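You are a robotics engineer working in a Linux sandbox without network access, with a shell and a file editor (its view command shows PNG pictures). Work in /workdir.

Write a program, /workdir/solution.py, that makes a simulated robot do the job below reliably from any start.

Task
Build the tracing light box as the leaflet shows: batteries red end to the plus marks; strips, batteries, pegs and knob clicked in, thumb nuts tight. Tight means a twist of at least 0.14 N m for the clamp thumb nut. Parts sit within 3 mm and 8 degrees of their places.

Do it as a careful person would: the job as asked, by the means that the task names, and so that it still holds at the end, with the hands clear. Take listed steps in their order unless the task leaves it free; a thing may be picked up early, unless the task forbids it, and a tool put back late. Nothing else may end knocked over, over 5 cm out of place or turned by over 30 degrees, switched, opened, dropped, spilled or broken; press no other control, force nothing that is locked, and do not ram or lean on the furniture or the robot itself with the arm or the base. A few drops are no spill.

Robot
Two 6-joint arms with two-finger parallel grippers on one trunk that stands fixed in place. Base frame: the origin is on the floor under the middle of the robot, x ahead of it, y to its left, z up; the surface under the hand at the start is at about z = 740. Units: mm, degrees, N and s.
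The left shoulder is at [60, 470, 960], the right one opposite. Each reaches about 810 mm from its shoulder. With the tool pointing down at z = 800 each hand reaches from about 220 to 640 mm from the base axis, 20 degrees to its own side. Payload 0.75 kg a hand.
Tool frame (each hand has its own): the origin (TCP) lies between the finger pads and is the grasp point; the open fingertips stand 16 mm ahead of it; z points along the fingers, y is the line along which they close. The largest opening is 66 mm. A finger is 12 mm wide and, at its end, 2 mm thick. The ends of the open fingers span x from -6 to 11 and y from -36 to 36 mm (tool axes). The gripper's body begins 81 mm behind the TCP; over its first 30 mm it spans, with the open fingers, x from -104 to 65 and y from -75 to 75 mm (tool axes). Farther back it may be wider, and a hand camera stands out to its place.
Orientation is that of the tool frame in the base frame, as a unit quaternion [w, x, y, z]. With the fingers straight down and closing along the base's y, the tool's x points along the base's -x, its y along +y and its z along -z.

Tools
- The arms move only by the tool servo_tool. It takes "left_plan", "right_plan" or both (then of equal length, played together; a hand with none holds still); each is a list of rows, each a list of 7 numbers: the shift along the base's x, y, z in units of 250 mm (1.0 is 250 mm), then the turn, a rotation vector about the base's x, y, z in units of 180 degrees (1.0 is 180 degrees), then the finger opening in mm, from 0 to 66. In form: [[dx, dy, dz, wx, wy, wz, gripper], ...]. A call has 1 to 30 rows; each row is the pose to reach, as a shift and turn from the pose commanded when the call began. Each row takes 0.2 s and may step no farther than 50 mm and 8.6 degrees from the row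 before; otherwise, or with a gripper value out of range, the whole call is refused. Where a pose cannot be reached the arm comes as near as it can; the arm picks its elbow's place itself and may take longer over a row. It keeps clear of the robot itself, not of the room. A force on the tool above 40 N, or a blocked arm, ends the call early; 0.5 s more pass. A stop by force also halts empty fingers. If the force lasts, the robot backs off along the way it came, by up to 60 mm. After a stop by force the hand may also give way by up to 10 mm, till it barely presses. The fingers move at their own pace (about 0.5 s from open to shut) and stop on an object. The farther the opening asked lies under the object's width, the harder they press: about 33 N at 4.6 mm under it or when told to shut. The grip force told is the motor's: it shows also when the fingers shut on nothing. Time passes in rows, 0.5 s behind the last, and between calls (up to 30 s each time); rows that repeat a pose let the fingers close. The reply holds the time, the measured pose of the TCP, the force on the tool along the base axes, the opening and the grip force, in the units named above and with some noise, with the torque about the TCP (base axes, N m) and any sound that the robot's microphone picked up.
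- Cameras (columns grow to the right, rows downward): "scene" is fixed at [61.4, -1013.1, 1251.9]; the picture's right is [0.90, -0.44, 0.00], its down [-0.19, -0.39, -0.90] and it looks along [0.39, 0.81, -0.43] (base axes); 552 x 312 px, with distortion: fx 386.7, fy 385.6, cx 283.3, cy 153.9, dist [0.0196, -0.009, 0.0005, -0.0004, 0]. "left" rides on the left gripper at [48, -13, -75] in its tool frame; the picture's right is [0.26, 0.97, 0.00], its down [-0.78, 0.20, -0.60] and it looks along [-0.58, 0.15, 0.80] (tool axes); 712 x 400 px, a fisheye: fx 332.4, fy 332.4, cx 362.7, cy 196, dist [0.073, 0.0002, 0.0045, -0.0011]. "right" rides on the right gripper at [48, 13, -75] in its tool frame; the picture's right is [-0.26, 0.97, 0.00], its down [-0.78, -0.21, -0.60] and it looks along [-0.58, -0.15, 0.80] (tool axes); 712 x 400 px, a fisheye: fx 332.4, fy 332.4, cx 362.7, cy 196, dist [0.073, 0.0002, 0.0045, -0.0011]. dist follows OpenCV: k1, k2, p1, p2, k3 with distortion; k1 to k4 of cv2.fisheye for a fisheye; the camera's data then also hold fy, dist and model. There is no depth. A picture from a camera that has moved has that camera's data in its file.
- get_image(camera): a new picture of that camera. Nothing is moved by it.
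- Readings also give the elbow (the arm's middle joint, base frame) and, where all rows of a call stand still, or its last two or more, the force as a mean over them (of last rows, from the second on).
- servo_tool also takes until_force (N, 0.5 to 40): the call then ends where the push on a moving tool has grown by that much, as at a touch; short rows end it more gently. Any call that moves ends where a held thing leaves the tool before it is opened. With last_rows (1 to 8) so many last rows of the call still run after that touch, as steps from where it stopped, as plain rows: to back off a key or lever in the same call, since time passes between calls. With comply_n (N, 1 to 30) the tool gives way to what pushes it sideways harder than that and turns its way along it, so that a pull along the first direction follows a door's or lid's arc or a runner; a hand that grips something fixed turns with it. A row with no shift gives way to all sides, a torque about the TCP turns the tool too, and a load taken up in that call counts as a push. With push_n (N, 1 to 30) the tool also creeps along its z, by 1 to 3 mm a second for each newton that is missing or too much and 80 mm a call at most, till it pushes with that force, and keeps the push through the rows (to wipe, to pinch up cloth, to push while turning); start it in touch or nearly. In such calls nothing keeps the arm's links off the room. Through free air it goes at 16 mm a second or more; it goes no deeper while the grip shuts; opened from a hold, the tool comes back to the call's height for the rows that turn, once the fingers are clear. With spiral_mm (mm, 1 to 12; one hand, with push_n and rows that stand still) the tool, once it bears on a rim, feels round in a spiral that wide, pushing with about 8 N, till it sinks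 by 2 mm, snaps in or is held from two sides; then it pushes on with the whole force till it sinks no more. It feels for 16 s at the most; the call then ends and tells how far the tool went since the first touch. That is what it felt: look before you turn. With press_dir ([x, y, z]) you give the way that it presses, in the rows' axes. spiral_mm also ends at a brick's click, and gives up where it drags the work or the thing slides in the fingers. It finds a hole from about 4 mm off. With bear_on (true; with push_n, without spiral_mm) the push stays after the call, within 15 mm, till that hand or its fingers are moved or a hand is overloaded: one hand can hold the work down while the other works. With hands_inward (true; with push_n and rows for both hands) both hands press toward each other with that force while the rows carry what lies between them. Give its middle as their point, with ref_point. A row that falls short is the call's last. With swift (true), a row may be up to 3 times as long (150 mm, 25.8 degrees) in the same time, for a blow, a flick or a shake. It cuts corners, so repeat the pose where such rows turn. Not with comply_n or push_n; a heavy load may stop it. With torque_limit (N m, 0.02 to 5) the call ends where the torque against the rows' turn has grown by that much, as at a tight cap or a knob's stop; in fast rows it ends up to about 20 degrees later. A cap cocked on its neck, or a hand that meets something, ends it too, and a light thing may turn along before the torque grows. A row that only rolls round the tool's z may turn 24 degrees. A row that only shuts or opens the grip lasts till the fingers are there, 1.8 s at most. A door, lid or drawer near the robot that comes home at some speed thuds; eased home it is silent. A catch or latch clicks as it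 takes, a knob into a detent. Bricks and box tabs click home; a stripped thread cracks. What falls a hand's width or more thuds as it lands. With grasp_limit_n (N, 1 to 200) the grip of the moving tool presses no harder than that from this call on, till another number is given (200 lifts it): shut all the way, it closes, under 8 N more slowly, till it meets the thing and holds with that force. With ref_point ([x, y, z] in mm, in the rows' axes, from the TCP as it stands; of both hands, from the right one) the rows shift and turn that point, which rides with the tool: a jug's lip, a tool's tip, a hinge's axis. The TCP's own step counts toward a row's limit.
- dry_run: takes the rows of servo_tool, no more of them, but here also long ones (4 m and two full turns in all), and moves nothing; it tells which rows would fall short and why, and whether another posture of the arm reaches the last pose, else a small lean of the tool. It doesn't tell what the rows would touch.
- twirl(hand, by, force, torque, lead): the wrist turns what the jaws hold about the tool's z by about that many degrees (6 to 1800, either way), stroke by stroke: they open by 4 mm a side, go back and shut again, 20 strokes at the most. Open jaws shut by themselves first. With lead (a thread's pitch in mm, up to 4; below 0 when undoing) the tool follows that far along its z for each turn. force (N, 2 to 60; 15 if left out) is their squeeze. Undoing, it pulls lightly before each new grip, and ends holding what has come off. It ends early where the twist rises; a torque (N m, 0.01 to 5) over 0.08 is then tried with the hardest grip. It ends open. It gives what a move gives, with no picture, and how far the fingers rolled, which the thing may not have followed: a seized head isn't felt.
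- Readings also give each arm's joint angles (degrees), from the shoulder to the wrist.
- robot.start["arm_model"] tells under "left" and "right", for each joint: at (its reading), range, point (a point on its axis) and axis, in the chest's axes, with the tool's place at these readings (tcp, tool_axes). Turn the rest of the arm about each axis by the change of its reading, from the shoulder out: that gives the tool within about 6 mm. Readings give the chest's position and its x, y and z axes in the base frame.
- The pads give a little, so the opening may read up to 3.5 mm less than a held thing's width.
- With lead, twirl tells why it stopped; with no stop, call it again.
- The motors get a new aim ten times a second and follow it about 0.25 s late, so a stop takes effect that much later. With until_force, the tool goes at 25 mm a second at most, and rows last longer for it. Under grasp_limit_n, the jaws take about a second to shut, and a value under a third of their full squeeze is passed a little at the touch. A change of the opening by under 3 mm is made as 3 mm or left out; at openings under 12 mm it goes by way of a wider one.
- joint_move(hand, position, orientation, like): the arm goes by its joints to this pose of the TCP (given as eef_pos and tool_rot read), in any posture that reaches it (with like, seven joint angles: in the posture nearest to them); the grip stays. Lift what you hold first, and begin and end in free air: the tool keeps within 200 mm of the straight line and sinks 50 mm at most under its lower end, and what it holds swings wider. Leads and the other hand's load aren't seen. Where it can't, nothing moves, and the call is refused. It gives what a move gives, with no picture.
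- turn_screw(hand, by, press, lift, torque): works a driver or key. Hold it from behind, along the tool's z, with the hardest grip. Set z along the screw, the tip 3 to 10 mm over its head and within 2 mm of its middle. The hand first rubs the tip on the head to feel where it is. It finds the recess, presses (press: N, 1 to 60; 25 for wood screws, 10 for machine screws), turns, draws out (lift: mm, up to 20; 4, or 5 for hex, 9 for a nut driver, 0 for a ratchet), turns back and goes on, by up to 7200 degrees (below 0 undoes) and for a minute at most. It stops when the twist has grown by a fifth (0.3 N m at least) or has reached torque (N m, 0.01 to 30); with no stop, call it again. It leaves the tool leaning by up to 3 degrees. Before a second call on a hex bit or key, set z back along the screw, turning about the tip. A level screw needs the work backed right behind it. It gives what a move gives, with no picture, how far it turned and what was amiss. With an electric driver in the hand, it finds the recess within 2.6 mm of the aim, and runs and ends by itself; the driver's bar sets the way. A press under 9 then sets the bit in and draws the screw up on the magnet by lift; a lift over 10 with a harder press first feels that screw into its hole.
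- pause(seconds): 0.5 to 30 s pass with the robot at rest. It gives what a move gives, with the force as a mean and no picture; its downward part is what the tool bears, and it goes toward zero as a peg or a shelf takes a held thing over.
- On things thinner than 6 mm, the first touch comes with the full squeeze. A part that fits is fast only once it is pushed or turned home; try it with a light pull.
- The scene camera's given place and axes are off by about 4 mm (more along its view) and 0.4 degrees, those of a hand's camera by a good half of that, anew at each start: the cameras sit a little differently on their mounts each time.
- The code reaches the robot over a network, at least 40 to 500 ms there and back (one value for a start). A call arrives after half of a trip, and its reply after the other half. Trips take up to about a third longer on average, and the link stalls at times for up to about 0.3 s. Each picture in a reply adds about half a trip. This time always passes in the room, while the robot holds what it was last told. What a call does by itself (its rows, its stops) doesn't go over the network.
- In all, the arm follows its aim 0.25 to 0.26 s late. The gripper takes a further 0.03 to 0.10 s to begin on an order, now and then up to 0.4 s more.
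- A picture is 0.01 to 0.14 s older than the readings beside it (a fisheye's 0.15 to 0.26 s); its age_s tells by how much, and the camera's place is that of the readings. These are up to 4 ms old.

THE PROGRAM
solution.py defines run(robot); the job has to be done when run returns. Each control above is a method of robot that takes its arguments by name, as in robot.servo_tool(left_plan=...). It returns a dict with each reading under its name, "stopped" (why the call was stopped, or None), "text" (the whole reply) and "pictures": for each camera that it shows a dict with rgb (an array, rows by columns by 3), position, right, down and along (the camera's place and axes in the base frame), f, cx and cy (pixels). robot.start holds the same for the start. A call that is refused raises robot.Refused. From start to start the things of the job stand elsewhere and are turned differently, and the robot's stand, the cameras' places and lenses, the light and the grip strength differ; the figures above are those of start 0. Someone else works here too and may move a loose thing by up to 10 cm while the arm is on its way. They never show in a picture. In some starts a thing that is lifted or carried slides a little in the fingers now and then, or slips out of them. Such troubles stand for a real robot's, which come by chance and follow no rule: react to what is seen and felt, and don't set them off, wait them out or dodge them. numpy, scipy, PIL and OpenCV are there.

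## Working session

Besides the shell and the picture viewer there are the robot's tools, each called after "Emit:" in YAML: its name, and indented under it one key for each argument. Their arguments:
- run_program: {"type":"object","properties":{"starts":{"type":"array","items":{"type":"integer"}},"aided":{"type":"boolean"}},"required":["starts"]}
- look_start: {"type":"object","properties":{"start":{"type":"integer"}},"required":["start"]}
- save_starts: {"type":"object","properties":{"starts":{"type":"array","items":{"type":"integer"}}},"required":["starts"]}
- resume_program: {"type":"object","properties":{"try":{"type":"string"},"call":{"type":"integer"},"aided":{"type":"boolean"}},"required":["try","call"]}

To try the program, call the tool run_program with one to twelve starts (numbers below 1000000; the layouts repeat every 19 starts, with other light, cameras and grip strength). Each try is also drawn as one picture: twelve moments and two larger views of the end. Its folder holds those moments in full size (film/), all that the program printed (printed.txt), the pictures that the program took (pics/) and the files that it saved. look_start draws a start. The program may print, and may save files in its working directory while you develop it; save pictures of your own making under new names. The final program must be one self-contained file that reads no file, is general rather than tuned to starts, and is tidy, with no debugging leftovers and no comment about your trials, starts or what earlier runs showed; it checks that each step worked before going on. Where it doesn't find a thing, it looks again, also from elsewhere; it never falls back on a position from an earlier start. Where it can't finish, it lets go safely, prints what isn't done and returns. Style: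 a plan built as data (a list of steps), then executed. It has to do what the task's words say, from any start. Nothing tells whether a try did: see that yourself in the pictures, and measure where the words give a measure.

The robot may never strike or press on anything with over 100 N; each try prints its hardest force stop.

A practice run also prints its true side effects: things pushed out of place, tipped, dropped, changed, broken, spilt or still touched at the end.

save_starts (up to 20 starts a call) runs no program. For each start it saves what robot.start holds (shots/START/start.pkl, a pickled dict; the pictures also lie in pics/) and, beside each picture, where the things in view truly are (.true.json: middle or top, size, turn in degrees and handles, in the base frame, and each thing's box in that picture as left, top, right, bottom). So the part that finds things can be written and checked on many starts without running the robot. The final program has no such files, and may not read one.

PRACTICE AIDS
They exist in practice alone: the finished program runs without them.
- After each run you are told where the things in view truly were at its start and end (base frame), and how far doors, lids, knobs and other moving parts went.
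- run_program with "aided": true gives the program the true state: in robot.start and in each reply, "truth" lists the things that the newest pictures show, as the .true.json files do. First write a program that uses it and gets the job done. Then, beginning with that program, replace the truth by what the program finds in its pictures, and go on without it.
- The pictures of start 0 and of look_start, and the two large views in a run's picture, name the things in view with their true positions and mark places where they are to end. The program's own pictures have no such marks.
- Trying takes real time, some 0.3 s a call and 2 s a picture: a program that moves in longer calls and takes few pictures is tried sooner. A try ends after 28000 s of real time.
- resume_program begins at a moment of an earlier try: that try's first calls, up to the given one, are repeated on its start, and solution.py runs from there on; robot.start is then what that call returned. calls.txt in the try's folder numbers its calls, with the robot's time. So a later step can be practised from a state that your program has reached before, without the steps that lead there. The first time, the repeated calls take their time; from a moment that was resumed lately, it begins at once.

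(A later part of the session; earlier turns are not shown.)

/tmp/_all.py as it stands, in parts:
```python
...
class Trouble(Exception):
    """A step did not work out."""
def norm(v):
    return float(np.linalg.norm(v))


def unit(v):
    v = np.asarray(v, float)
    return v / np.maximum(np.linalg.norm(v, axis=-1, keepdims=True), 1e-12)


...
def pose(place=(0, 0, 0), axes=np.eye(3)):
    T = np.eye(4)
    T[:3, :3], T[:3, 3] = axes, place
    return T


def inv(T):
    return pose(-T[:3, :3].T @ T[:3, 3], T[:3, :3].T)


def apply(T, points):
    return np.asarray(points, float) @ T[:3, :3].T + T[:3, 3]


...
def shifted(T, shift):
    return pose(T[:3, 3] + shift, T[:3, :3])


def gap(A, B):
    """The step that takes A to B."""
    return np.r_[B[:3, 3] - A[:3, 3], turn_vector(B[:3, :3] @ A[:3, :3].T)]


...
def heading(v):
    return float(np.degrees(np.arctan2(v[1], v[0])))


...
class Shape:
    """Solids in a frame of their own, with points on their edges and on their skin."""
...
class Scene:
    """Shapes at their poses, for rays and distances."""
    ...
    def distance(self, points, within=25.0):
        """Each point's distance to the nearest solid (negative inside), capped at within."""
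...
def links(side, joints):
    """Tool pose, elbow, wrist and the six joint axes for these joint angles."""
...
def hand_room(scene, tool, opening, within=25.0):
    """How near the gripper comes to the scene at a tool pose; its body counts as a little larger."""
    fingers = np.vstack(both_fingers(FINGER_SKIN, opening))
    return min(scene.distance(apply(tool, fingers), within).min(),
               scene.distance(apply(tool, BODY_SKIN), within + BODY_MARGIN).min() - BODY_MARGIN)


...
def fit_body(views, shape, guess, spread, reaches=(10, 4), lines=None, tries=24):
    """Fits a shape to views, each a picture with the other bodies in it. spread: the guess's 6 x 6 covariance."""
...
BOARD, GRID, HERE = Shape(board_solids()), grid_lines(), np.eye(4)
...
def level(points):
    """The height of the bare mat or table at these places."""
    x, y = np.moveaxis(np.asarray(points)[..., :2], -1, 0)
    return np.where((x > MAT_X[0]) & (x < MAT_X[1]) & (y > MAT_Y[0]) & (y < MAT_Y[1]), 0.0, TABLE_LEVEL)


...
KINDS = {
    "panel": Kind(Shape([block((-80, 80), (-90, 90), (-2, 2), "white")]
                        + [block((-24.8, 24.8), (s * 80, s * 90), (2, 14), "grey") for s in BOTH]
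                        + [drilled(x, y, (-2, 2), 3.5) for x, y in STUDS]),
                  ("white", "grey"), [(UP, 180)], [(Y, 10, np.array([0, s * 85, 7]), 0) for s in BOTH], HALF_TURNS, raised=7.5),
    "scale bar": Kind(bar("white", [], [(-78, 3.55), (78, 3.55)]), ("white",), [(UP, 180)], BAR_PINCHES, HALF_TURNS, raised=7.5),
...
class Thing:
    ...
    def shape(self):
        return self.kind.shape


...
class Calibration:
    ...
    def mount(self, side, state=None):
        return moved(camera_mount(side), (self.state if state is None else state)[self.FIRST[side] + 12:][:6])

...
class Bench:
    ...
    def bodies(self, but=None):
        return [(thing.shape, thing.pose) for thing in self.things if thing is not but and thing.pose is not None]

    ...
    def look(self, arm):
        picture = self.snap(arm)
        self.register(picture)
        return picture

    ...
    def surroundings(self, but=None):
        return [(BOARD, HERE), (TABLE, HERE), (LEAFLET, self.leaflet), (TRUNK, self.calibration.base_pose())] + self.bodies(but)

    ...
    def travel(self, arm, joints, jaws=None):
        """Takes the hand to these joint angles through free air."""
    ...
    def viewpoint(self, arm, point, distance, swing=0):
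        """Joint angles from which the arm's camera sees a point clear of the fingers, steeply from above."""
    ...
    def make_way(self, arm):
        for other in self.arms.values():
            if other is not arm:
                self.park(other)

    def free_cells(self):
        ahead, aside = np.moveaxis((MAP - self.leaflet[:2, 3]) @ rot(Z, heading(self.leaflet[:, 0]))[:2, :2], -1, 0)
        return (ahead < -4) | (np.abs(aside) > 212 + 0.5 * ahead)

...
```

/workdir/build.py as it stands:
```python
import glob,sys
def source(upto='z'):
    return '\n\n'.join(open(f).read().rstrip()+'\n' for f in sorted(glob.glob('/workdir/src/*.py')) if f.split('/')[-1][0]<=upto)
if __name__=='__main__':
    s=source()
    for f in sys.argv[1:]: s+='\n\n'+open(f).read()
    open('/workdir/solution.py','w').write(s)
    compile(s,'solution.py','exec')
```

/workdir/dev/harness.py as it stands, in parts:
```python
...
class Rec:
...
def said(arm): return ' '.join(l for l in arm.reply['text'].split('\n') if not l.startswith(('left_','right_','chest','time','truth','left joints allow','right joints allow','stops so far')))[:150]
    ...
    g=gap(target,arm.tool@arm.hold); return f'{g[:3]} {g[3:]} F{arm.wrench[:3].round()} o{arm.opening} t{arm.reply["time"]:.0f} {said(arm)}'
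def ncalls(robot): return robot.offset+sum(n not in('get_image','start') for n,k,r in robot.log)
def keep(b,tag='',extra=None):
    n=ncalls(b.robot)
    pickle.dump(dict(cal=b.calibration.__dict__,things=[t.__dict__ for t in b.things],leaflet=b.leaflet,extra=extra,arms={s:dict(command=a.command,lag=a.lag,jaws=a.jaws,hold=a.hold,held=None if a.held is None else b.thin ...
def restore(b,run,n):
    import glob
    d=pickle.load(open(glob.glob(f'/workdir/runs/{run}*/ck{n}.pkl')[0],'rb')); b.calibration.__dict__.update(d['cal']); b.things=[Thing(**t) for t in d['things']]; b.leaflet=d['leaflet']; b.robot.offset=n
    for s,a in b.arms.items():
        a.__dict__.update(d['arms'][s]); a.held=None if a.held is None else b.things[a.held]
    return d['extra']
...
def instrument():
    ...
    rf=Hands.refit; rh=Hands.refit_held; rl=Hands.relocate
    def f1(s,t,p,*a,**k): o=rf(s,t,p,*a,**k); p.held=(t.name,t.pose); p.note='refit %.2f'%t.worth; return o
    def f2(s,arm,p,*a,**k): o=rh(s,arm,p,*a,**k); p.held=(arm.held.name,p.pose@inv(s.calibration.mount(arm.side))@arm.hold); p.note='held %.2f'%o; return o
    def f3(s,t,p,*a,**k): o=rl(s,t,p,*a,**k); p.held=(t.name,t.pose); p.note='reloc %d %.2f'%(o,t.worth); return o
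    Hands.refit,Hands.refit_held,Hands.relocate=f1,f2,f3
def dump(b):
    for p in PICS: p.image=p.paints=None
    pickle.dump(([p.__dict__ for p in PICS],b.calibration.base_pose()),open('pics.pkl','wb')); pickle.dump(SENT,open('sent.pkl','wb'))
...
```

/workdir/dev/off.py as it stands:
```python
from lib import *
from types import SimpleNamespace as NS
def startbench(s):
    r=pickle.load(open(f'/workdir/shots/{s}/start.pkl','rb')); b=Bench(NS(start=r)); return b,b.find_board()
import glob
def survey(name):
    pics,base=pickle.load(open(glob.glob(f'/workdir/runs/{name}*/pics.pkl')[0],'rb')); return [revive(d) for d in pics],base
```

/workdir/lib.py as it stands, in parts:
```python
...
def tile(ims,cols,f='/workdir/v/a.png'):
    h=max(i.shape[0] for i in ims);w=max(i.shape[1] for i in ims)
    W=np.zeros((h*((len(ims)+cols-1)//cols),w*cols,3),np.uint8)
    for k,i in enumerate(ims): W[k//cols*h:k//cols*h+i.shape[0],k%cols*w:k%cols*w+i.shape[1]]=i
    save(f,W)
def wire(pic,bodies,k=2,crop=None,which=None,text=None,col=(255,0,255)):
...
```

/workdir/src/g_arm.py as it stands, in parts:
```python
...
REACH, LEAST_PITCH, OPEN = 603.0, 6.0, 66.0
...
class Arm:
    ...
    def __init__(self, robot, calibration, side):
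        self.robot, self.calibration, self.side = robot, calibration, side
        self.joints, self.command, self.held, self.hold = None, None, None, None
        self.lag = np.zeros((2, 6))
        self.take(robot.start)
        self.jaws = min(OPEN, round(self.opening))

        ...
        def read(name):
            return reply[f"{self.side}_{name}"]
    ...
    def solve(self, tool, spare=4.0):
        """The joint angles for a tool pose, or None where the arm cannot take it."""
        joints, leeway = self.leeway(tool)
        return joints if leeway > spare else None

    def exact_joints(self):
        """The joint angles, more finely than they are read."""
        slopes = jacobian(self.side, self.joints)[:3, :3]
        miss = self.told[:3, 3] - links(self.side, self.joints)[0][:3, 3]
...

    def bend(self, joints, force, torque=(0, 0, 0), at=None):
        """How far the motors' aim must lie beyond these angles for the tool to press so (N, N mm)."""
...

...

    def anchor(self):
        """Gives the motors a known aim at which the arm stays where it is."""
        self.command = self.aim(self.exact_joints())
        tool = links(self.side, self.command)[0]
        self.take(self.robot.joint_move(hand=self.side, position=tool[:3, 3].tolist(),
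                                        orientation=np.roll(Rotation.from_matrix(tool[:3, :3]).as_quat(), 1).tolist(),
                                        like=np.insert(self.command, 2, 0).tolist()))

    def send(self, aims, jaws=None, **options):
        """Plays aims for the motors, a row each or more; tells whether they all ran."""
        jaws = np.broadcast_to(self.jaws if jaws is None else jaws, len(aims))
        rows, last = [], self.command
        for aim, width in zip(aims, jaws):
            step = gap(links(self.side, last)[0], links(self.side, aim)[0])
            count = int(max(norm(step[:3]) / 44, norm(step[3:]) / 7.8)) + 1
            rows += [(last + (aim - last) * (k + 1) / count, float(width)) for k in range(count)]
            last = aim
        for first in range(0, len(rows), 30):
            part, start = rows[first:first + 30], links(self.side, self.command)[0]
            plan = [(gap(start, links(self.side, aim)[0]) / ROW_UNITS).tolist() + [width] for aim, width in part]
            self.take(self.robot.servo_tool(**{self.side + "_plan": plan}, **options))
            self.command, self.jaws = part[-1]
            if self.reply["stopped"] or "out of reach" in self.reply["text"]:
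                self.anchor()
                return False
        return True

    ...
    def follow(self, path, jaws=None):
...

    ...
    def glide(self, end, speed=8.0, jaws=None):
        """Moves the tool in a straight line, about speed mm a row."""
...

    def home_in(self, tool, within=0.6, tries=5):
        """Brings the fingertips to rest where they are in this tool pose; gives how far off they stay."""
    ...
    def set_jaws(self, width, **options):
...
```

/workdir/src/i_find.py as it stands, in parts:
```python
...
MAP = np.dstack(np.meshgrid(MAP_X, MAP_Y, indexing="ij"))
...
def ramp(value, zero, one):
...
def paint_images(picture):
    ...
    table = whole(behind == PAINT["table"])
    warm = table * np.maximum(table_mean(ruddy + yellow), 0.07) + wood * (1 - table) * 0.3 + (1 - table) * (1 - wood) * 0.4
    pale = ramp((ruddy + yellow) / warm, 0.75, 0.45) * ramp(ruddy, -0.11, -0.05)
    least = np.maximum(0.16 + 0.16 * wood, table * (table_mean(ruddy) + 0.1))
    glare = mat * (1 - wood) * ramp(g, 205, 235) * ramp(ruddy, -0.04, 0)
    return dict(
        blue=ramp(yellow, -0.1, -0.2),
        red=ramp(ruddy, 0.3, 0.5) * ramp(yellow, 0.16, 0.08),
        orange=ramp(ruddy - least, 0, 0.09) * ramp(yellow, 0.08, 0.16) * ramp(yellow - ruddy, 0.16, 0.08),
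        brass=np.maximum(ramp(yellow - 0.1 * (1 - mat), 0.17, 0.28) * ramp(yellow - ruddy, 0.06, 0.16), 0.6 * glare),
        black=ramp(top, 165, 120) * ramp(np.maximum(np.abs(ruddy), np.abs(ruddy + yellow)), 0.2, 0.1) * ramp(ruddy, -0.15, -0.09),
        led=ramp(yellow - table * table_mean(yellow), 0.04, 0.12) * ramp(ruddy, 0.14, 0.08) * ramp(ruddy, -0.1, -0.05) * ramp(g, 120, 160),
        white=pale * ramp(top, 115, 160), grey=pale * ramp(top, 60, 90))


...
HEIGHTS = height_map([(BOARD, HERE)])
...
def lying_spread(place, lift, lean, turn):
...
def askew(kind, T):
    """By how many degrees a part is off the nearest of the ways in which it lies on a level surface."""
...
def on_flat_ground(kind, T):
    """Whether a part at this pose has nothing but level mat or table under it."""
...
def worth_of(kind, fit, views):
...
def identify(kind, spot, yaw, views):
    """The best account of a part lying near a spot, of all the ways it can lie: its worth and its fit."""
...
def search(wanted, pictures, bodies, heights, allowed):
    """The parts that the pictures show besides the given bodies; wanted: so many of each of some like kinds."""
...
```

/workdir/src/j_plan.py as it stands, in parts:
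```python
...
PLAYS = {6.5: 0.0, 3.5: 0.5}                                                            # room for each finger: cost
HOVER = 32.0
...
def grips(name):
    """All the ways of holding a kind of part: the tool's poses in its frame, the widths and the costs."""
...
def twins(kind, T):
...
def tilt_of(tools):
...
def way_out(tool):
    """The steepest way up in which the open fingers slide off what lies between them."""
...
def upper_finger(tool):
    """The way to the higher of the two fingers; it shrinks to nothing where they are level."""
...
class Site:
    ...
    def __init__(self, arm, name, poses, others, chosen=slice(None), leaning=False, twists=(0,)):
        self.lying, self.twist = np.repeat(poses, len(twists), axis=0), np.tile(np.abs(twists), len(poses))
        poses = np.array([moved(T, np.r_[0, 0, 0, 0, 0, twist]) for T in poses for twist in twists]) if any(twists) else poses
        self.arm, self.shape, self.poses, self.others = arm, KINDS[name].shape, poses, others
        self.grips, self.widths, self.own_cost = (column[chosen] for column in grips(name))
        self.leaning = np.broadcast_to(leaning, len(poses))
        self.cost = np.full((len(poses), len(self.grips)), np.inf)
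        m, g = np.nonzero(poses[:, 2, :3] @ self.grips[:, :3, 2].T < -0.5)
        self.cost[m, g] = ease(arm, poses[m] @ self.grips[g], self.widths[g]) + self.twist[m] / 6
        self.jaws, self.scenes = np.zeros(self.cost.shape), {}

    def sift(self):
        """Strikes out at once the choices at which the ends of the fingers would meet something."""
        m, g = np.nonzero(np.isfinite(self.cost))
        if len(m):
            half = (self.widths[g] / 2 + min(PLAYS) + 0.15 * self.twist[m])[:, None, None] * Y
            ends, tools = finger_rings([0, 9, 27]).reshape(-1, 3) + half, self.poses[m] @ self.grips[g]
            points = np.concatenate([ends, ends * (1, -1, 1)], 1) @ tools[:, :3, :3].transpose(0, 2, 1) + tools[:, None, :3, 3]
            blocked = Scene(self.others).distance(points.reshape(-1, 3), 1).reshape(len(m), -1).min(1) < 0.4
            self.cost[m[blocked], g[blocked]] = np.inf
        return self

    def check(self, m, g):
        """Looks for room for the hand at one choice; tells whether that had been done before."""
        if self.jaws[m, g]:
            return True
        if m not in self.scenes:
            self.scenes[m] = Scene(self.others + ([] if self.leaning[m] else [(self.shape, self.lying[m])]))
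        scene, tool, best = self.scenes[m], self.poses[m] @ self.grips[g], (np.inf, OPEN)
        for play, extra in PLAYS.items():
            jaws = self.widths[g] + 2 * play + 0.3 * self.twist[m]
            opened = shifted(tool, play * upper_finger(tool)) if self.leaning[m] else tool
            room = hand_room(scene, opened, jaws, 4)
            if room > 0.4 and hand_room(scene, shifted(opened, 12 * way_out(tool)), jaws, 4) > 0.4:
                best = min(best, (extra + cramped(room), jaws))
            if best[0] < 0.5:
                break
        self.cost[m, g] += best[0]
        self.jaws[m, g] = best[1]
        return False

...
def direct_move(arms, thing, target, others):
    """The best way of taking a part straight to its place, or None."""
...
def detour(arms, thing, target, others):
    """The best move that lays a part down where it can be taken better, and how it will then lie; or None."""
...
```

```bash
cd /workdir && python - <<'E'
import re
s=open('src/j_plan.py').read()
old=s[s.index("        if m not in self.scenes:"):s.index("        for play, extra in PLAYS.items():")]
new='''        if m not in self.scenes:
            self.scenes[m] = Scene(self.others + ([] if self.leaning[m] else [(self.shape, self.lying[m])]))
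        scene, tool, best = self.scenes[m], self.poses[m] @ self.grips[g], (np.inf, OPEN)
        if hand_room(self.around, tool, self.widths[g], 4) < 0.4:
            self.cost[m, g] = np.inf
            return False
'''
s=s.replace(old,new)
s=s.replace("self.jaws, self.scenes = np.zeros(self.cost.shape), {}","self.jaws, self.scenes, self.around = np.zeros(self.cost.shape), {}, Scene(others)")
s=s.replace("blocked = Scene(self.others).distance(","blocked = self.around.distance(")
open('src/j_plan.py','w').write(s)

s=open('src/i_find.py').read()
s=s.replace('''        orange=ramp(ruddy - least, 0, 0.09) * ramp(yellow, 0.08, 0.16) * ramp(yellow - ruddy, 0.16, 0.08),
''','''        orange=np.maximum(ramp(ruddy - least, 0, 0.09) * ramp(yellow, 0.08, 0.16) * ramp(yellow - ruddy, 0.16, 0.08),
                          mat * (1 - wood) * ramp(r, 244, 252) * ramp(ruddy, 0.08, 0.14) * ramp(yellow, 0.4, 0.33)),
''')
open('src/i_find.py','w').write(s)
E
cat > src/l_hands.py <<'E'
# ----------------------------------------------------------------------------------------------
# Taking, carrying and putting down
# ----------------------------------------------------------------------------------------------

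def turned_spread(axes, deviations):
    """The covariance of a step whose deviations are given along these axes."""
    both = np.kron(np.eye(2), axes[:3, :3])
    return both @ np.diag(np.square(deviations)) @ both.T


def nearest_twin(kind, T, like):
    return max(twins(kind, T), key=lambda twin: np.trace(twin[:3, :3].T @ like[:3, :3]))


class Hands(Bench):

    def refit(self, thing, pictures):
        """Fits a loose part afresh in close pictures, in whichever way it lies; tells whether it is there."""
        views, kind = [(picture, [(BOARD, HERE)] + self.bodies(thing)) for picture in pictures], thing.kind
        flat = on_flat_ground(kind, thing.pose)
        spread = lying_spread(2.5, 0.6 if flat else 2.5, 1.5 if flat else 5, 3 if kind.shape.size > 20 else 8)
        fit = fit_body(views, kind.shape, thing.pose, spread, (16, 7, 3), None, 40)
        accounts = [(worth_of(kind, fit, views) + 0.03, fit)]
        if len(kind.rests) > 1 and (kind.shape.size < 20 or accounts[0][0] < 1.25):
            points = apply(fit.pose, kind.shape.skin)
            spot = np.r_[(points.min(0) + points.max(0))[:2] / 2, level(fit.pose[:3, 3])]
            accounts.append(identify(kind, spot, heading(fit.pose[:, 0]), views))
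        worth, fit = max(accounts, key=lambda account: account[0])
        thing.worth = worth
        if worth > 0.7:
            thing.pose = nearest_twin(kind, fit.pose, thing.pose)
        return worth > 0.7

    def refit_held(self, arm, picture, deviations=(1.2, 0.3, 1.2, 0.4, 3, 0.6)):
        """Fits the part in the hand afresh; gives the fit's match."""
        tool = picture.pose @ inv(self.calibration.mount(arm.side))
        views = [(picture, [(BOARD, HERE)] + self.bodies(arm.held))]
        fit = fit_body(views, arm.held.shape, tool @ arm.hold, turned_spread(tool, deviations), (14, 6, 3), None, 40)
        if fit.match > 0.3:
            arm.hold = inv(tool) @ fit.pose
        return fit.match

    def reach_for(self, arm, tool, jaws=None):
        joints = arm.solve(tool, 0)
        if joints is None:
            raise Trouble("a place is out of reach")
        self.travel(arm, joints, jaws)

    def relocate(self, thing, pictures, within=45.0):
        """Looks for a part near where it was, however it may lie now; tells whether it is there."""
        allowed = self.free_cells() & (np.linalg.norm(MAP - thing.pose[:2, 3], axis=2) < within)
        found = search({thing.name: 1}, pictures, [(BOARD, HERE)] + self.bodies(thing), HEIGHTS, allowed)
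        if found:
            thing.pose, thing.worth = found[0].pose, found[0].worth
        return bool(found)

    def sight(self, thing, arm):
        """Makes sure of how a part lies that the arm's camera faces; in doubt it looks from other sides too."""
        pictures = [self.look(arm)]
        there = self.refit(thing, pictures) or self.relocate(thing, pictures, 120)
        for swing in (75, -75, 150):
            if there and thing.worth > 1.0:
                break
            joints = self.viewpoint(arm, thing.pose[:3, 3], 150, swing)
            if joints is not None:
                self.travel(arm, joints, OPEN)
                pictures.append(self.look(arm))
                there = self.refit(thing, pictures) or self.relocate(thing, pictures, 120)
        if not there:
            raise Trouble(f"the {thing.name} is not where it was")

    def take(self, thing, move):
        """Takes a part as planned, unless a close look shows that it lies otherwise; tells which."""
        arm, planned = move.arm, thing.pose
        aim = inv(planned) @ move.start @ move.grip
        self.make_way(arm)
        self.reach_for(arm, shifted(planned @ aim, HOVER * way_out(planned @ aim)), OPEN)
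        self.sight(thing, arm)
        tool, change = thing.pose @ aim, gap(planned, thing.pose)
        if norm(change[:3]) > 6 or norm(change[3:]) > 10 or arm.solve(tool, 1) is None:
            return False
        if norm(gap(arm.tool, tool)[:3]) > HOVER + 12:
            self.reach_for(arm, shifted(tool, HOVER * way_out(tool)), OPEN)
        arm.glide(shifted(tool, 12 * way_out(tool)), 10, move.jaws[0])
        arm.glide(tool, 6)
        arm.home_in(tool, 1.5, 1)
        arm.set_jaws(0)
        if not move.width - 4.5 < arm.opening < move.width + 2:
            raise Trouble(f"the fingers missed the {thing.name}")
        arm.held, arm.hold = thing, inv(arm.tool) @ tool @ inv(move.grip)
        arm.hold[1, 3] = inv(move.grip)[1, 3]
        arm.glide(shifted(arm.tool, 25 * Z), 10)
        return True

    def let_go(self, arm, jaws):
        arm.held.pose, arm.held = arm.tool @ arm.hold, None
        arm.set_jaws(jaws)

    def lay(self, move, lying):
        """Lays the held part down on the mat, so that it comes to lie as planned."""
        arm, thing = move.arm, move.arm.held
        tool = move.end @ inv(arm.hold)
        self.reach_for(arm, shifted(tool, 20 * Z))
        self.refit_held(arm, self.look(arm))
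        tool = move.end @ inv(arm.hold)
        arm.glide(shifted(tool, -0.8 * Z), 6)
        arm.held = None
        opened = shifted(tool, (move.jaws[1] - move.width) / 2 * upper_finger(tool))
        arm.glide(opened, 6, move.jaws[1])
        if askew(thing.kind, move.end) > 5:
            arm.glide(shifted(opened, 16 * unit(-tool[:3, 2] * (1, 1, 0.3))), 4)
        arm.glide(shifted(arm.tool, 14 * way_out(tool)), 8)
        arm.glide(shifted(arm.tool, 25 * Z), 12, OPEN)
        thing.pose = lying
        self.sight(thing, arm)

    def fetch(self, thing, target):
        """Takes a part so that it can be brought to its place, laying it down on the way if need be."""
        for _ in range(9):
            others = self.surroundings(thing)
            move = direct_move(self.arms.values(), thing, target, others)
            move, lying = (move, None) if move else detour(self.arms.values(), thing, target, others) or (None, None)
            if move is None:
                break
            if self.take(thing, move):
                if lying is None:
                    return move
                self.lay(move, lying)
        raise Trouble(f"the {thing.name} cannot be taken")
E
python - <<'E'
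s=open('/workdir/dev/harness.py').read()
s=s.replace("o=rf(s,t,p,*a,**k); p.held=(t.name,t.pose); p.note=","o=rf(s,t,p,*a,**k); p=p[-1]; p.held=(t.name,t.pose); p.note=")
s=s.replace("o=rl(s,t,p,*a,**k); p.held","o=rl(s,t,p,*a,**k); p=p[-1]; p.held")
open('/workdir/dev/harness.py','w').write(s)
E
cat > dev/e7.py <<'E'
def off(a,end):
    g=gap(end,a.tool@a.hold); return '(%4.1f %4.1f %4.1f|%4.1f)'%(g[0],g[1],g[2],g[5])
def spiral(a,F,w=4):
    a.take(a.robot.servo_tool(**{a.side+'_plan':[[0,0,0,0,0,0,0]]*3},push_n=F,spiral_mm=w,press_dir=[0,0,-1])); s=said(a); a.anchor(); return s
def wiggle(a,tool,r=3.0):
    u=np.arange(1,25); rad=r*np.minimum(np.minimum(u/6,1),(24-u)/10)
    a.follow(np.array([a.solve(shifted(tool,np.r_[x*np.cos(k*.9),x*np.sin(k*.9),0]),0) for k,x in zip(u,rad)]))
def trials(b,m,entry,modes):
    a=m.arm
    for mode in modes:
        b.reach_for(a,shifted(m.end,(entry+7)*Z)@inv(a.hold)); h0=a.hold; p=b.look(a); mt=b.refit_held(a,p); tool=m.end@inv(a.hold)
        out=f'{mode} fit{mt:.2f} {p.match:.2f} d{norm(gap(h0,a.hold)[:3]):.1f} {norm(gap(h0,a.hold)[3:]):.1f}'
        a.glide(shifted(tool,(entry+2)*Z),6); out+=' hov'+off(a,m.end)
        a.glide(shifted(tool,(entry-3.5)*Z),3); out+=' dn'+off(a,m.end)
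        if (a.tool@a.hold)[2,3]-m.end[2,3]>entry-2.2:
            if mode=='w': wiggle(a,shifted(tool,(entry-3.5)*Z)); out+=' wig'+off(a,m.end)
            if mode=='s': t=a.reply['time']; s=spiral(a,4); out+=' spi'+off(a,m.end)+' %.0fs '%(a.reply['time']-t)+s
        print(out); a.glide(shifted(a.tool,7*Z),5)
def put(b,m,entry,forces=(),depth=3.5):
    a=m.arm;t=a.held
    for k in range(12):
        b.reach_for(a,shifted(m.end,(entry+7)*Z)@inv(a.hold)); b.refit_held(a,b.look(a)); tool=m.end@inv(a.hold)
        a.glide(shifted(tool,(entry+2)*Z),6); a.glide(shifted(tool,(entry-depth)*Z),3)
        if (a.tool@a.hold)[2,3]-m.end[2,3]<entry-2: break
        a.glide(shifted(a.tool,7*Z),5)
    print(' put',k,off(a,m.end)); a.glide(shifted(tool,-1.5*Z),3); print(' down',off(a,m.end),said(a)); q=a.exact_joints()
    for F in forces:
        a.send([a.aim(q)+a.bend(q,-F*Z,at=m.end[:3,3])]*3); print('  F',F,off(a,m.end),a.wrench[:3].round(),said(a))
    if forces: a.send([a.aim(a.exact_joints())]*3)
    b.let_go(a,m.jaws[1]); t.pose=m.end; t.built_in=True; a.glide(shifted(a.tool,30*way_out(a.tool))); p=b.look(a); p.held=(t.name,t.pose); p.note='end'; keep(b)
def run(robot):
    robot=Rec(robot); instrument(); b=Hands(robot); L,R=b.arms['left'],b.arms['right']; robot.quiet=True; restore(b,'012',61)
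    try:
        for name,target,entry,modes,forces in [('scale bar',pose((-70,0,37.6)),13.9,'wwwss',()),('peg bar',pose((70,0,37.6)),13.9,'www',()),('round peg',pose((70,0,47.6)),6.6,'wwwsss',(5,10,15,20)),('knob',pose((-59,-135,25)),10,'wwwsss',(5,10,15,20))]:
            t=min((t for t in b.things if t.name==name and not t.built_in),key=lambda t:norm(t.pose[:3,3]))
            m=b.fetch(t,target); a=m.arm; print(name,a.side,'worth %.2f'%t.worth,'tilt %.0f'%tilt_of(m.end@m.grip),m.grip[:3,3],'o',a.opening,a.reply['time']); keep(b,extra=(a.side,m.grip,m.end,m.jaws))
            trials(b,m,entry,modes); put(b,m,entry,forces)
    finally: dump(b)
E
python build.py dev/harness.py dev/e7.py
```

```text
(no output)
```

Emit:
resume_program:
  try: "012_start0"
  call: 61

```text
start 0: the program crashed; ended at 209 s after 51 calls; force stops 0; side effects: lbox scale is still touched; picture: runs/014_start0/film.png
truly, at the start (base frame, mm): diffuser panel middle [536.0, 243.0, 762.0], turned -112.0 degrees; peg bar middle [385.0, 165.0, 761.0], turned -90.0 degrees; scale bar middle [325.0, 165.0, 761.0], turned -90.0 degrees; battery middle [655.0, -322.0, 747.0], turned -88.0 degrees; battery middle [606.0, -543.0, 747.0], turned -150.0 degrees; battery middle [448.0, -410.0, 756.0], turned 8.0 degrees; battery middle [369.0, -367.0, 756.0], turned 151.0 degrees; led strip middle [530.0, -285.0, 755.0], turned -90.0 degrees; led strip middle [337.0, -272.0, 755.0], turned -70.0 degrees; led strip middle [511.0, -399.0, 755.0], turned 155.0 degrees; led strip middle [598.0, -438.0, 755.0], turned -135.0 degrees; led strip middle [376.0, -533.0, 746.0], turned 178.0 degrees; clamp thumb nut middle [286.0, 34.0, 755.0], turned 92.0 degrees; clamp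 thumb nut middle [545.0, 77.0, 755.0], turned -93.0 degrees; clamp thumb nut middle [399.0, 16.0, 755.0], turned -85.0 degrees; clamp thumb nut middle [398.0, -118.0, 755.0], turned 130.0 degrees
truly, at the end (base frame, mm): diffuser panel middle [536.0, 243.0, 762.0], turned -112.0 degrees; peg bar middle [385.0, 165.0, 761.0], turned -90.0 degrees; scale bar middle [278.0, 57.0, 772.0], turned -24.0 degrees; battery middle [655.0, -322.0, 747.0], turned -88.0 degrees; battery middle [606.0, -543.0, 747.0], turned -150.0 degrees; battery middle [448.0, -410.0, 756.0], turned 8.0 degrees; battery middle [369.0, -367.0, 756.0], turned 151.0 degrees; led strip middle [505.0, -118.0, 766.0], turned -90.0 degrees; led strip middle [505.0, -2.0, 767.0], turned 90.0 degrees; led strip middle [511.0, -399.0, 755.0], turned 155.0 degrees; led strip middle [598.0, -438.0, 755.0], turned -135.0 degrees; led strip middle [376.0, -533.0, 746.0], turned 178.0 degrees; clamp thumb nut middle [286.0, 34.0, 755.0], turned 92.0 degrees; clamp thumb nut middle [545.0, 77.0, 755.0], turned -93.0 degrees; clamp thumb nut middle [399.0, 16.0, 755.0], turned -85.0 degrees; clamp thumb nut middle [398.0, -118.0, 755.0], turned 130.0 degrees
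scale bar left worth 1.19 tilt 10 [ 0.  70.3 14.1] o 19.1 150.9
CK 71 
w fit0.67 0.44 d2.5 2.4 hov(-142.5 166.7  9.3|-131.4) dn(-145.5 158.6 10.1|-128.8)
w fit0.64 0.49 d0.3 0.2 hov(-153.8 149.0 12.0|-124.8) dn(-156.6 143.8 12.8|-123.0) wig(-159.3 140.6 12.9|-121.3)
w fit0.68 0.53 d0.2 0.3 hov(-163.9 134.1 14.0|-118.4) dn(-165.2 131.2 14.4|-117.5) wig(-167.0 129.4 14.3|-116.3)
Traceback (most recent call last):
  File "solution.py", line 1820, in run
    trials(b,m,entry,modes); put(b,m,entry,forces)
    ~~~~~~^^^^^^^^^^^^^^^^^
  File "solution.py", line 1800, in trials
    if mode=='s': t=a.reply['time']; s=spiral(a,4); out+=' spi'+off(a,m.end)+' %.0fs '%(a.reply['time']-t)+s
                                       ~~~~~~^^^^^
  File "solution.py", line 1787, in spiral
    a.take(a.robot.servo_tool(**{a.side+'_plan':[[0,0,0,0,0,0,0]]*3},push_n=F,spiral_mm=w,press_dir=[0,0,-1])); s=said(a); a.anchor(); return s
                                                                                                                           ~~~~~~~~^^
  File "solution.py", line 866, in anchor
    self.take(self.robot.joint_move(hand=self.side, position=tool[:3, 3].tolist(),
              ~~~~~~~~~~~~~~~~~~~~~^^^^^^^^^^^^^^^^^^^^^^^^^^^^^^^^^^^^^^^^^^^^^^^
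  File "solution.py", line 1733, in g
    t0=_time.time(); r=f(**k); r['real']=_time.time()-t0; s.log.append((n,k,r))
                       ~^^^^^
Refused: it found no way there; nothing moved
```

```bash
cd /workdir && grep -n "get_image" runs/012_start0/calls.txt | sed -n 17,26p; python - <<'E'
s=open('/workdir/dev/harness.py').read()
s=s.replace("sum(n not in('get_image','start') for n,k,r in robot.log)","len(robot.log)-1")
s=s.replace("def restore(b,run,n):","def restore(b,run,n,call=None):").replace("b.robot.offset=n","b.robot.offset=call or n")
open('/workdir/dev/harness.py','w').write(s)
s=open('/workdir/src/g_arm.py').read()
old=s[s.index("    def anchor(self):"):s.index("    def send(self")]
new='''    def anchor(self):
        """Gives the motors a known aim at which the arm stays where it is."""
        self.command = self.aim(self.exact_joints())
        tool = links(self.side, self.command)[0]
        try:
            self.take(self.robot.joint_move(hand=self.side, position=tool[:3, 3].tolist(),
                                            orientation=np.roll(Rotation.from_matrix(tool[:3, :3]).as_quat(), 1).tolist(),
                                            like=np.insert(self.command, 2, 0).tolist()))
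            self.anchored = True
        except self.robot.Refused:
            self.anchored = False

'''
s=s.replace(old,new).replace("self.joints, self.command, self.held, self.hold = None, None, None, None","self.joints, self.command, self.anchored, self.held, self.hold = None, None, False, None, None")
open('/workdir/src/g_arm.py','w').write(s)
E
tail -3 runs/014_start0/calls.txt; sed -n 78,86p runs/012_start0/calls.txt
```

```text
64:64 139.3 s get_image
69:69 151.7 s get_image
76:76 165.3 s get_image
81:81 173.7 s get_image
83:83 179.4 s get_image
91:91 201.0 s get_image
98:98 214.8 s get_image
103:103 223.6 s get_image
106:106 237.3 s get_image
111:111 253.0 s get_image
109 200.7 s servo_tool
110 201.6 s joint_move
111 208.3 s servo_tool
78 169.9 s servo_tool
79 171.2 s servo_tool
80 173.5 s servo_tool
81 173.7 s get_image
82 179.2 s servo_tool
83 179.4 s get_image
84 181.8 s servo_tool
85 183.9 s servo_tool
86 185.2 s servo_tool
```

```bash
cd /workdir && sed -i "s/restore(b,'012',61)/restore(b,'012',61,81)/" dev/e7.py && python build.py dev/harness.py dev/e7.py
```

```text
(no output)
```

Emit:
resume_program:
  try: "012_start0"
  call: 81

```text
start 0: the program crashed; ended at 411 s after 114 calls; force stops 0; side effects: lbox peg is still touched; picture: runs/015_start0/film.png
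truly, at the start (base frame, mm): diffuser panel middle [536.0, 243.0, 762.0], turned -112.0 degrees; peg bar middle [385.0, 165.0, 761.0], turned -90.0 degrees; scale bar middle [325.0, 165.0, 761.0], turned -90.0 degrees; battery middle [655.0, -322.0, 747.0], turned -88.0 degrees; battery middle [606.0, -543.0, 747.0], turned -150.0 degrees; battery middle [448.0, -410.0, 756.0], turned 8.0 degrees; battery middle [369.0, -367.0, 756.0], turned 151.0 degrees; led strip middle [530.0, -285.0, 755.0], turned -90.0 degrees; led strip middle [337.0, -272.0, 755.0], turned -70.0 degrees; led strip middle [511.0, -399.0, 755.0], turned 155.0 degrees; led strip middle [598.0, -438.0, 755.0], turned -135.0 degrees; led strip middle [376.0, -533.0, 746.0], turned 178.0 degrees; clamp thumb nut middle [286.0, 34.0, 755.0], turned 92.0 degrees; clamp thumb nut middle [545.0, 77.0, 755.0], turned -93.0 degrees; clamp thumb nut middle [399.0, 16.0, 755.0], turned -85.0 degrees; clamp thumb nut middle [398.0, -118.0, 755.0], turned 130.0 degrees
truly, at the end (base frame, mm): diffuser panel middle [506.0, -60.0, 787.0], turned -90.0 degrees; peg bar middle [575.0, -60.0, 786.0], turned -90.0 degrees; scale bar middle [449.0, -66.0, 792.0], turned 91.0 degrees; battery middle [655.0, -322.0, 747.0], turned -88.0 degrees; battery middle [606.0, -543.0, 747.0], turned -150.0 degrees; battery middle [448.0, -410.0, 756.0], turned 8.0 degrees; battery middle [369.0, -367.0, 756.0], turned 150.0 degrees; led strip middle [511.0, -399.0, 755.0], turned 155.0 degrees; led strip middle [598.0, -438.0, 755.0], turned -135.0 degrees; led strip middle [376.0, -533.0, 746.0], turned 178.0 degrees; clamp thumb nut middle [286.0, 34.0, 755.0], turned 92.0 degrees; clamp thumb nut middle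 [399.0, 16.0, 755.0], turned -85.0 degrees; clamp thumb nut middle [398.0, -118.0, 755.0], turned 130.0 degrees; flat peg middle [345.0, -8.0, 753.0], turned 138.0 degrees; round peg middle [574.0, -58.0, 808.0], turned 120.0 degrees; flat peg middle [294.0, -34.0, 753.0], turned -4.0 degrees
scale bar left worth 1.44 tilt 10 [ 0.  70.3 14.1] o 19.4 186.9
CK 87 
w fit0.57 0.66 d3.7 1.1 hov(-0.4 -0.4 17.7|-0.3) dn( 0.4 -1.2 10.1| 0.2)
w fit0.55 0.68 d0.7 1.2 hov(-0.9 -0.4 14.3|-0.2) dn(-1.2  0.3  9.0|-0.1)
w fit0.51 0.67 d2.4 1.1 hov( 1.1 -1.1 14.2| 0.2) dn( 0.6  0.7  9.0| 0.1)
s fit0.53 0.67 d1.1 1.1 hov(-0.7  0.6 15.7| 0.1) dn(-1.8  1.3  7.6| 0.0)
s fit0.50 0.66 d1.3 1.0 hov(-0.7 -0.5 15.8|-0.2) dn( 0.4 -1.5 10.0|-0.0)
 put 0 (-0.1  0.2 11.5| 0.1)
 down ( 2.4 -2.7  9.5| 0.1) 
CK 121 
peg bar right worth 1.38 tilt 30 [ -0.  -69.   16.2] o 19.1 265.5
CK 128 
w fit0.73 0.38 d2.1 0.7 hov( 0.0 -1.7 14.9| 0.0) dn(-0.5 -0.7 12.7| 0.2) wig(-0.8  0.1  8.7| 0.3)
w fit0.75 0.43 d3.1 2.8 hov(-1.3 -0.3 12.9|-0.0) dn(-1.1  0.1  8.8| 0.2)
w fit0.75 0.41 d0.4 0.3 hov(-0.7 -1.4 13.1|-0.1) dn( 2.3  0.2 13.0|-0.3) wig(-0.3  0.4 10.3|-0.0)
 put 3 (-1.7  0.7 10.1|-0.1)
 down (-0.2  0.7 -1.3|-0.0) 
CK 168 
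round peg left worth 1.07 tilt 50 [ 0.  10.2 13.5] o 10.1 375.0
CK 180 
w fit0.55 0.38 d0.7 2.1 hov( 4.4  1.1 12.3| 0.2) dn( 0.1 -0.2  6.2|-0.1) wig( 0.6 -0.6  6.8|-0.0)
w fit0.49 0.47 d1.5 2.5 hov( 2.2  0.1 12.1| 0.2) dn( 2.8 -0.7  7.4|-0.1) wig( 1.0 -1.5  6.0|-0.2)
Traceback (most recent call last):
  File "solution.py", line 1824, in run
    trials(b,m,entry,modes); put(b,m,entry,forces)
    ~~~~~~^^^^^^^^^^^^^^^^^
  File "solution.py", line 1800, in trials
    a.glide(shifted(tool,(entry+2)*Z),6); out+=' hov'+off(a,m.end)
    ~~~~~~~^^^^^^^^^^^^^^^^^^^^^^^^^^^^^
  File "solution.py", line 927, in glide
    raise Trouble("a place is out of reach")
<run_path>.Trouble: a place is out of reach
```

```bash
cd /workdir && cat > dev/sheet.py <<'E'
from off import *
from zoom import *
import sys
ps,base=survey(sys.argv[1]); ims=[]; lo,hi=(float(a) for a in sys.argv[2:4]) if len(sys.argv)>3 else (0,1e9)
sel=[(i,p) for i,p in enumerate(ps) if lo<=p.time<=hi]; sel=sel[-30:]
k=.72 if len(sel)>12 else 1.
for i,p in sel:
    n,T=getattr(p,'held',(None,None)); B=([(KINDS[n].shape,T)] if n else [])+[(Shape(BOARD.solids[4:14]),HERE)]
    im=wire(p,B,1,(130,0,590,290)); im=cv2.resize(im,None,fx=k,fy=k,interpolation=cv2.INTER_AREA); cv2.putText(im,f'{i} t{p.time:.0f} {getattr(p,"note","")} m{getattr(p,"match",0):.2f}',(3,int(280*k)),0,.45,(0,255,255),1); ims.append(im)
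tile(ims,5 if len(sel)>12 else min(len(sel),4 if len(sel)>9 else 3))
E
./py dev/sheet.py 015
```

```text
(no output)
```

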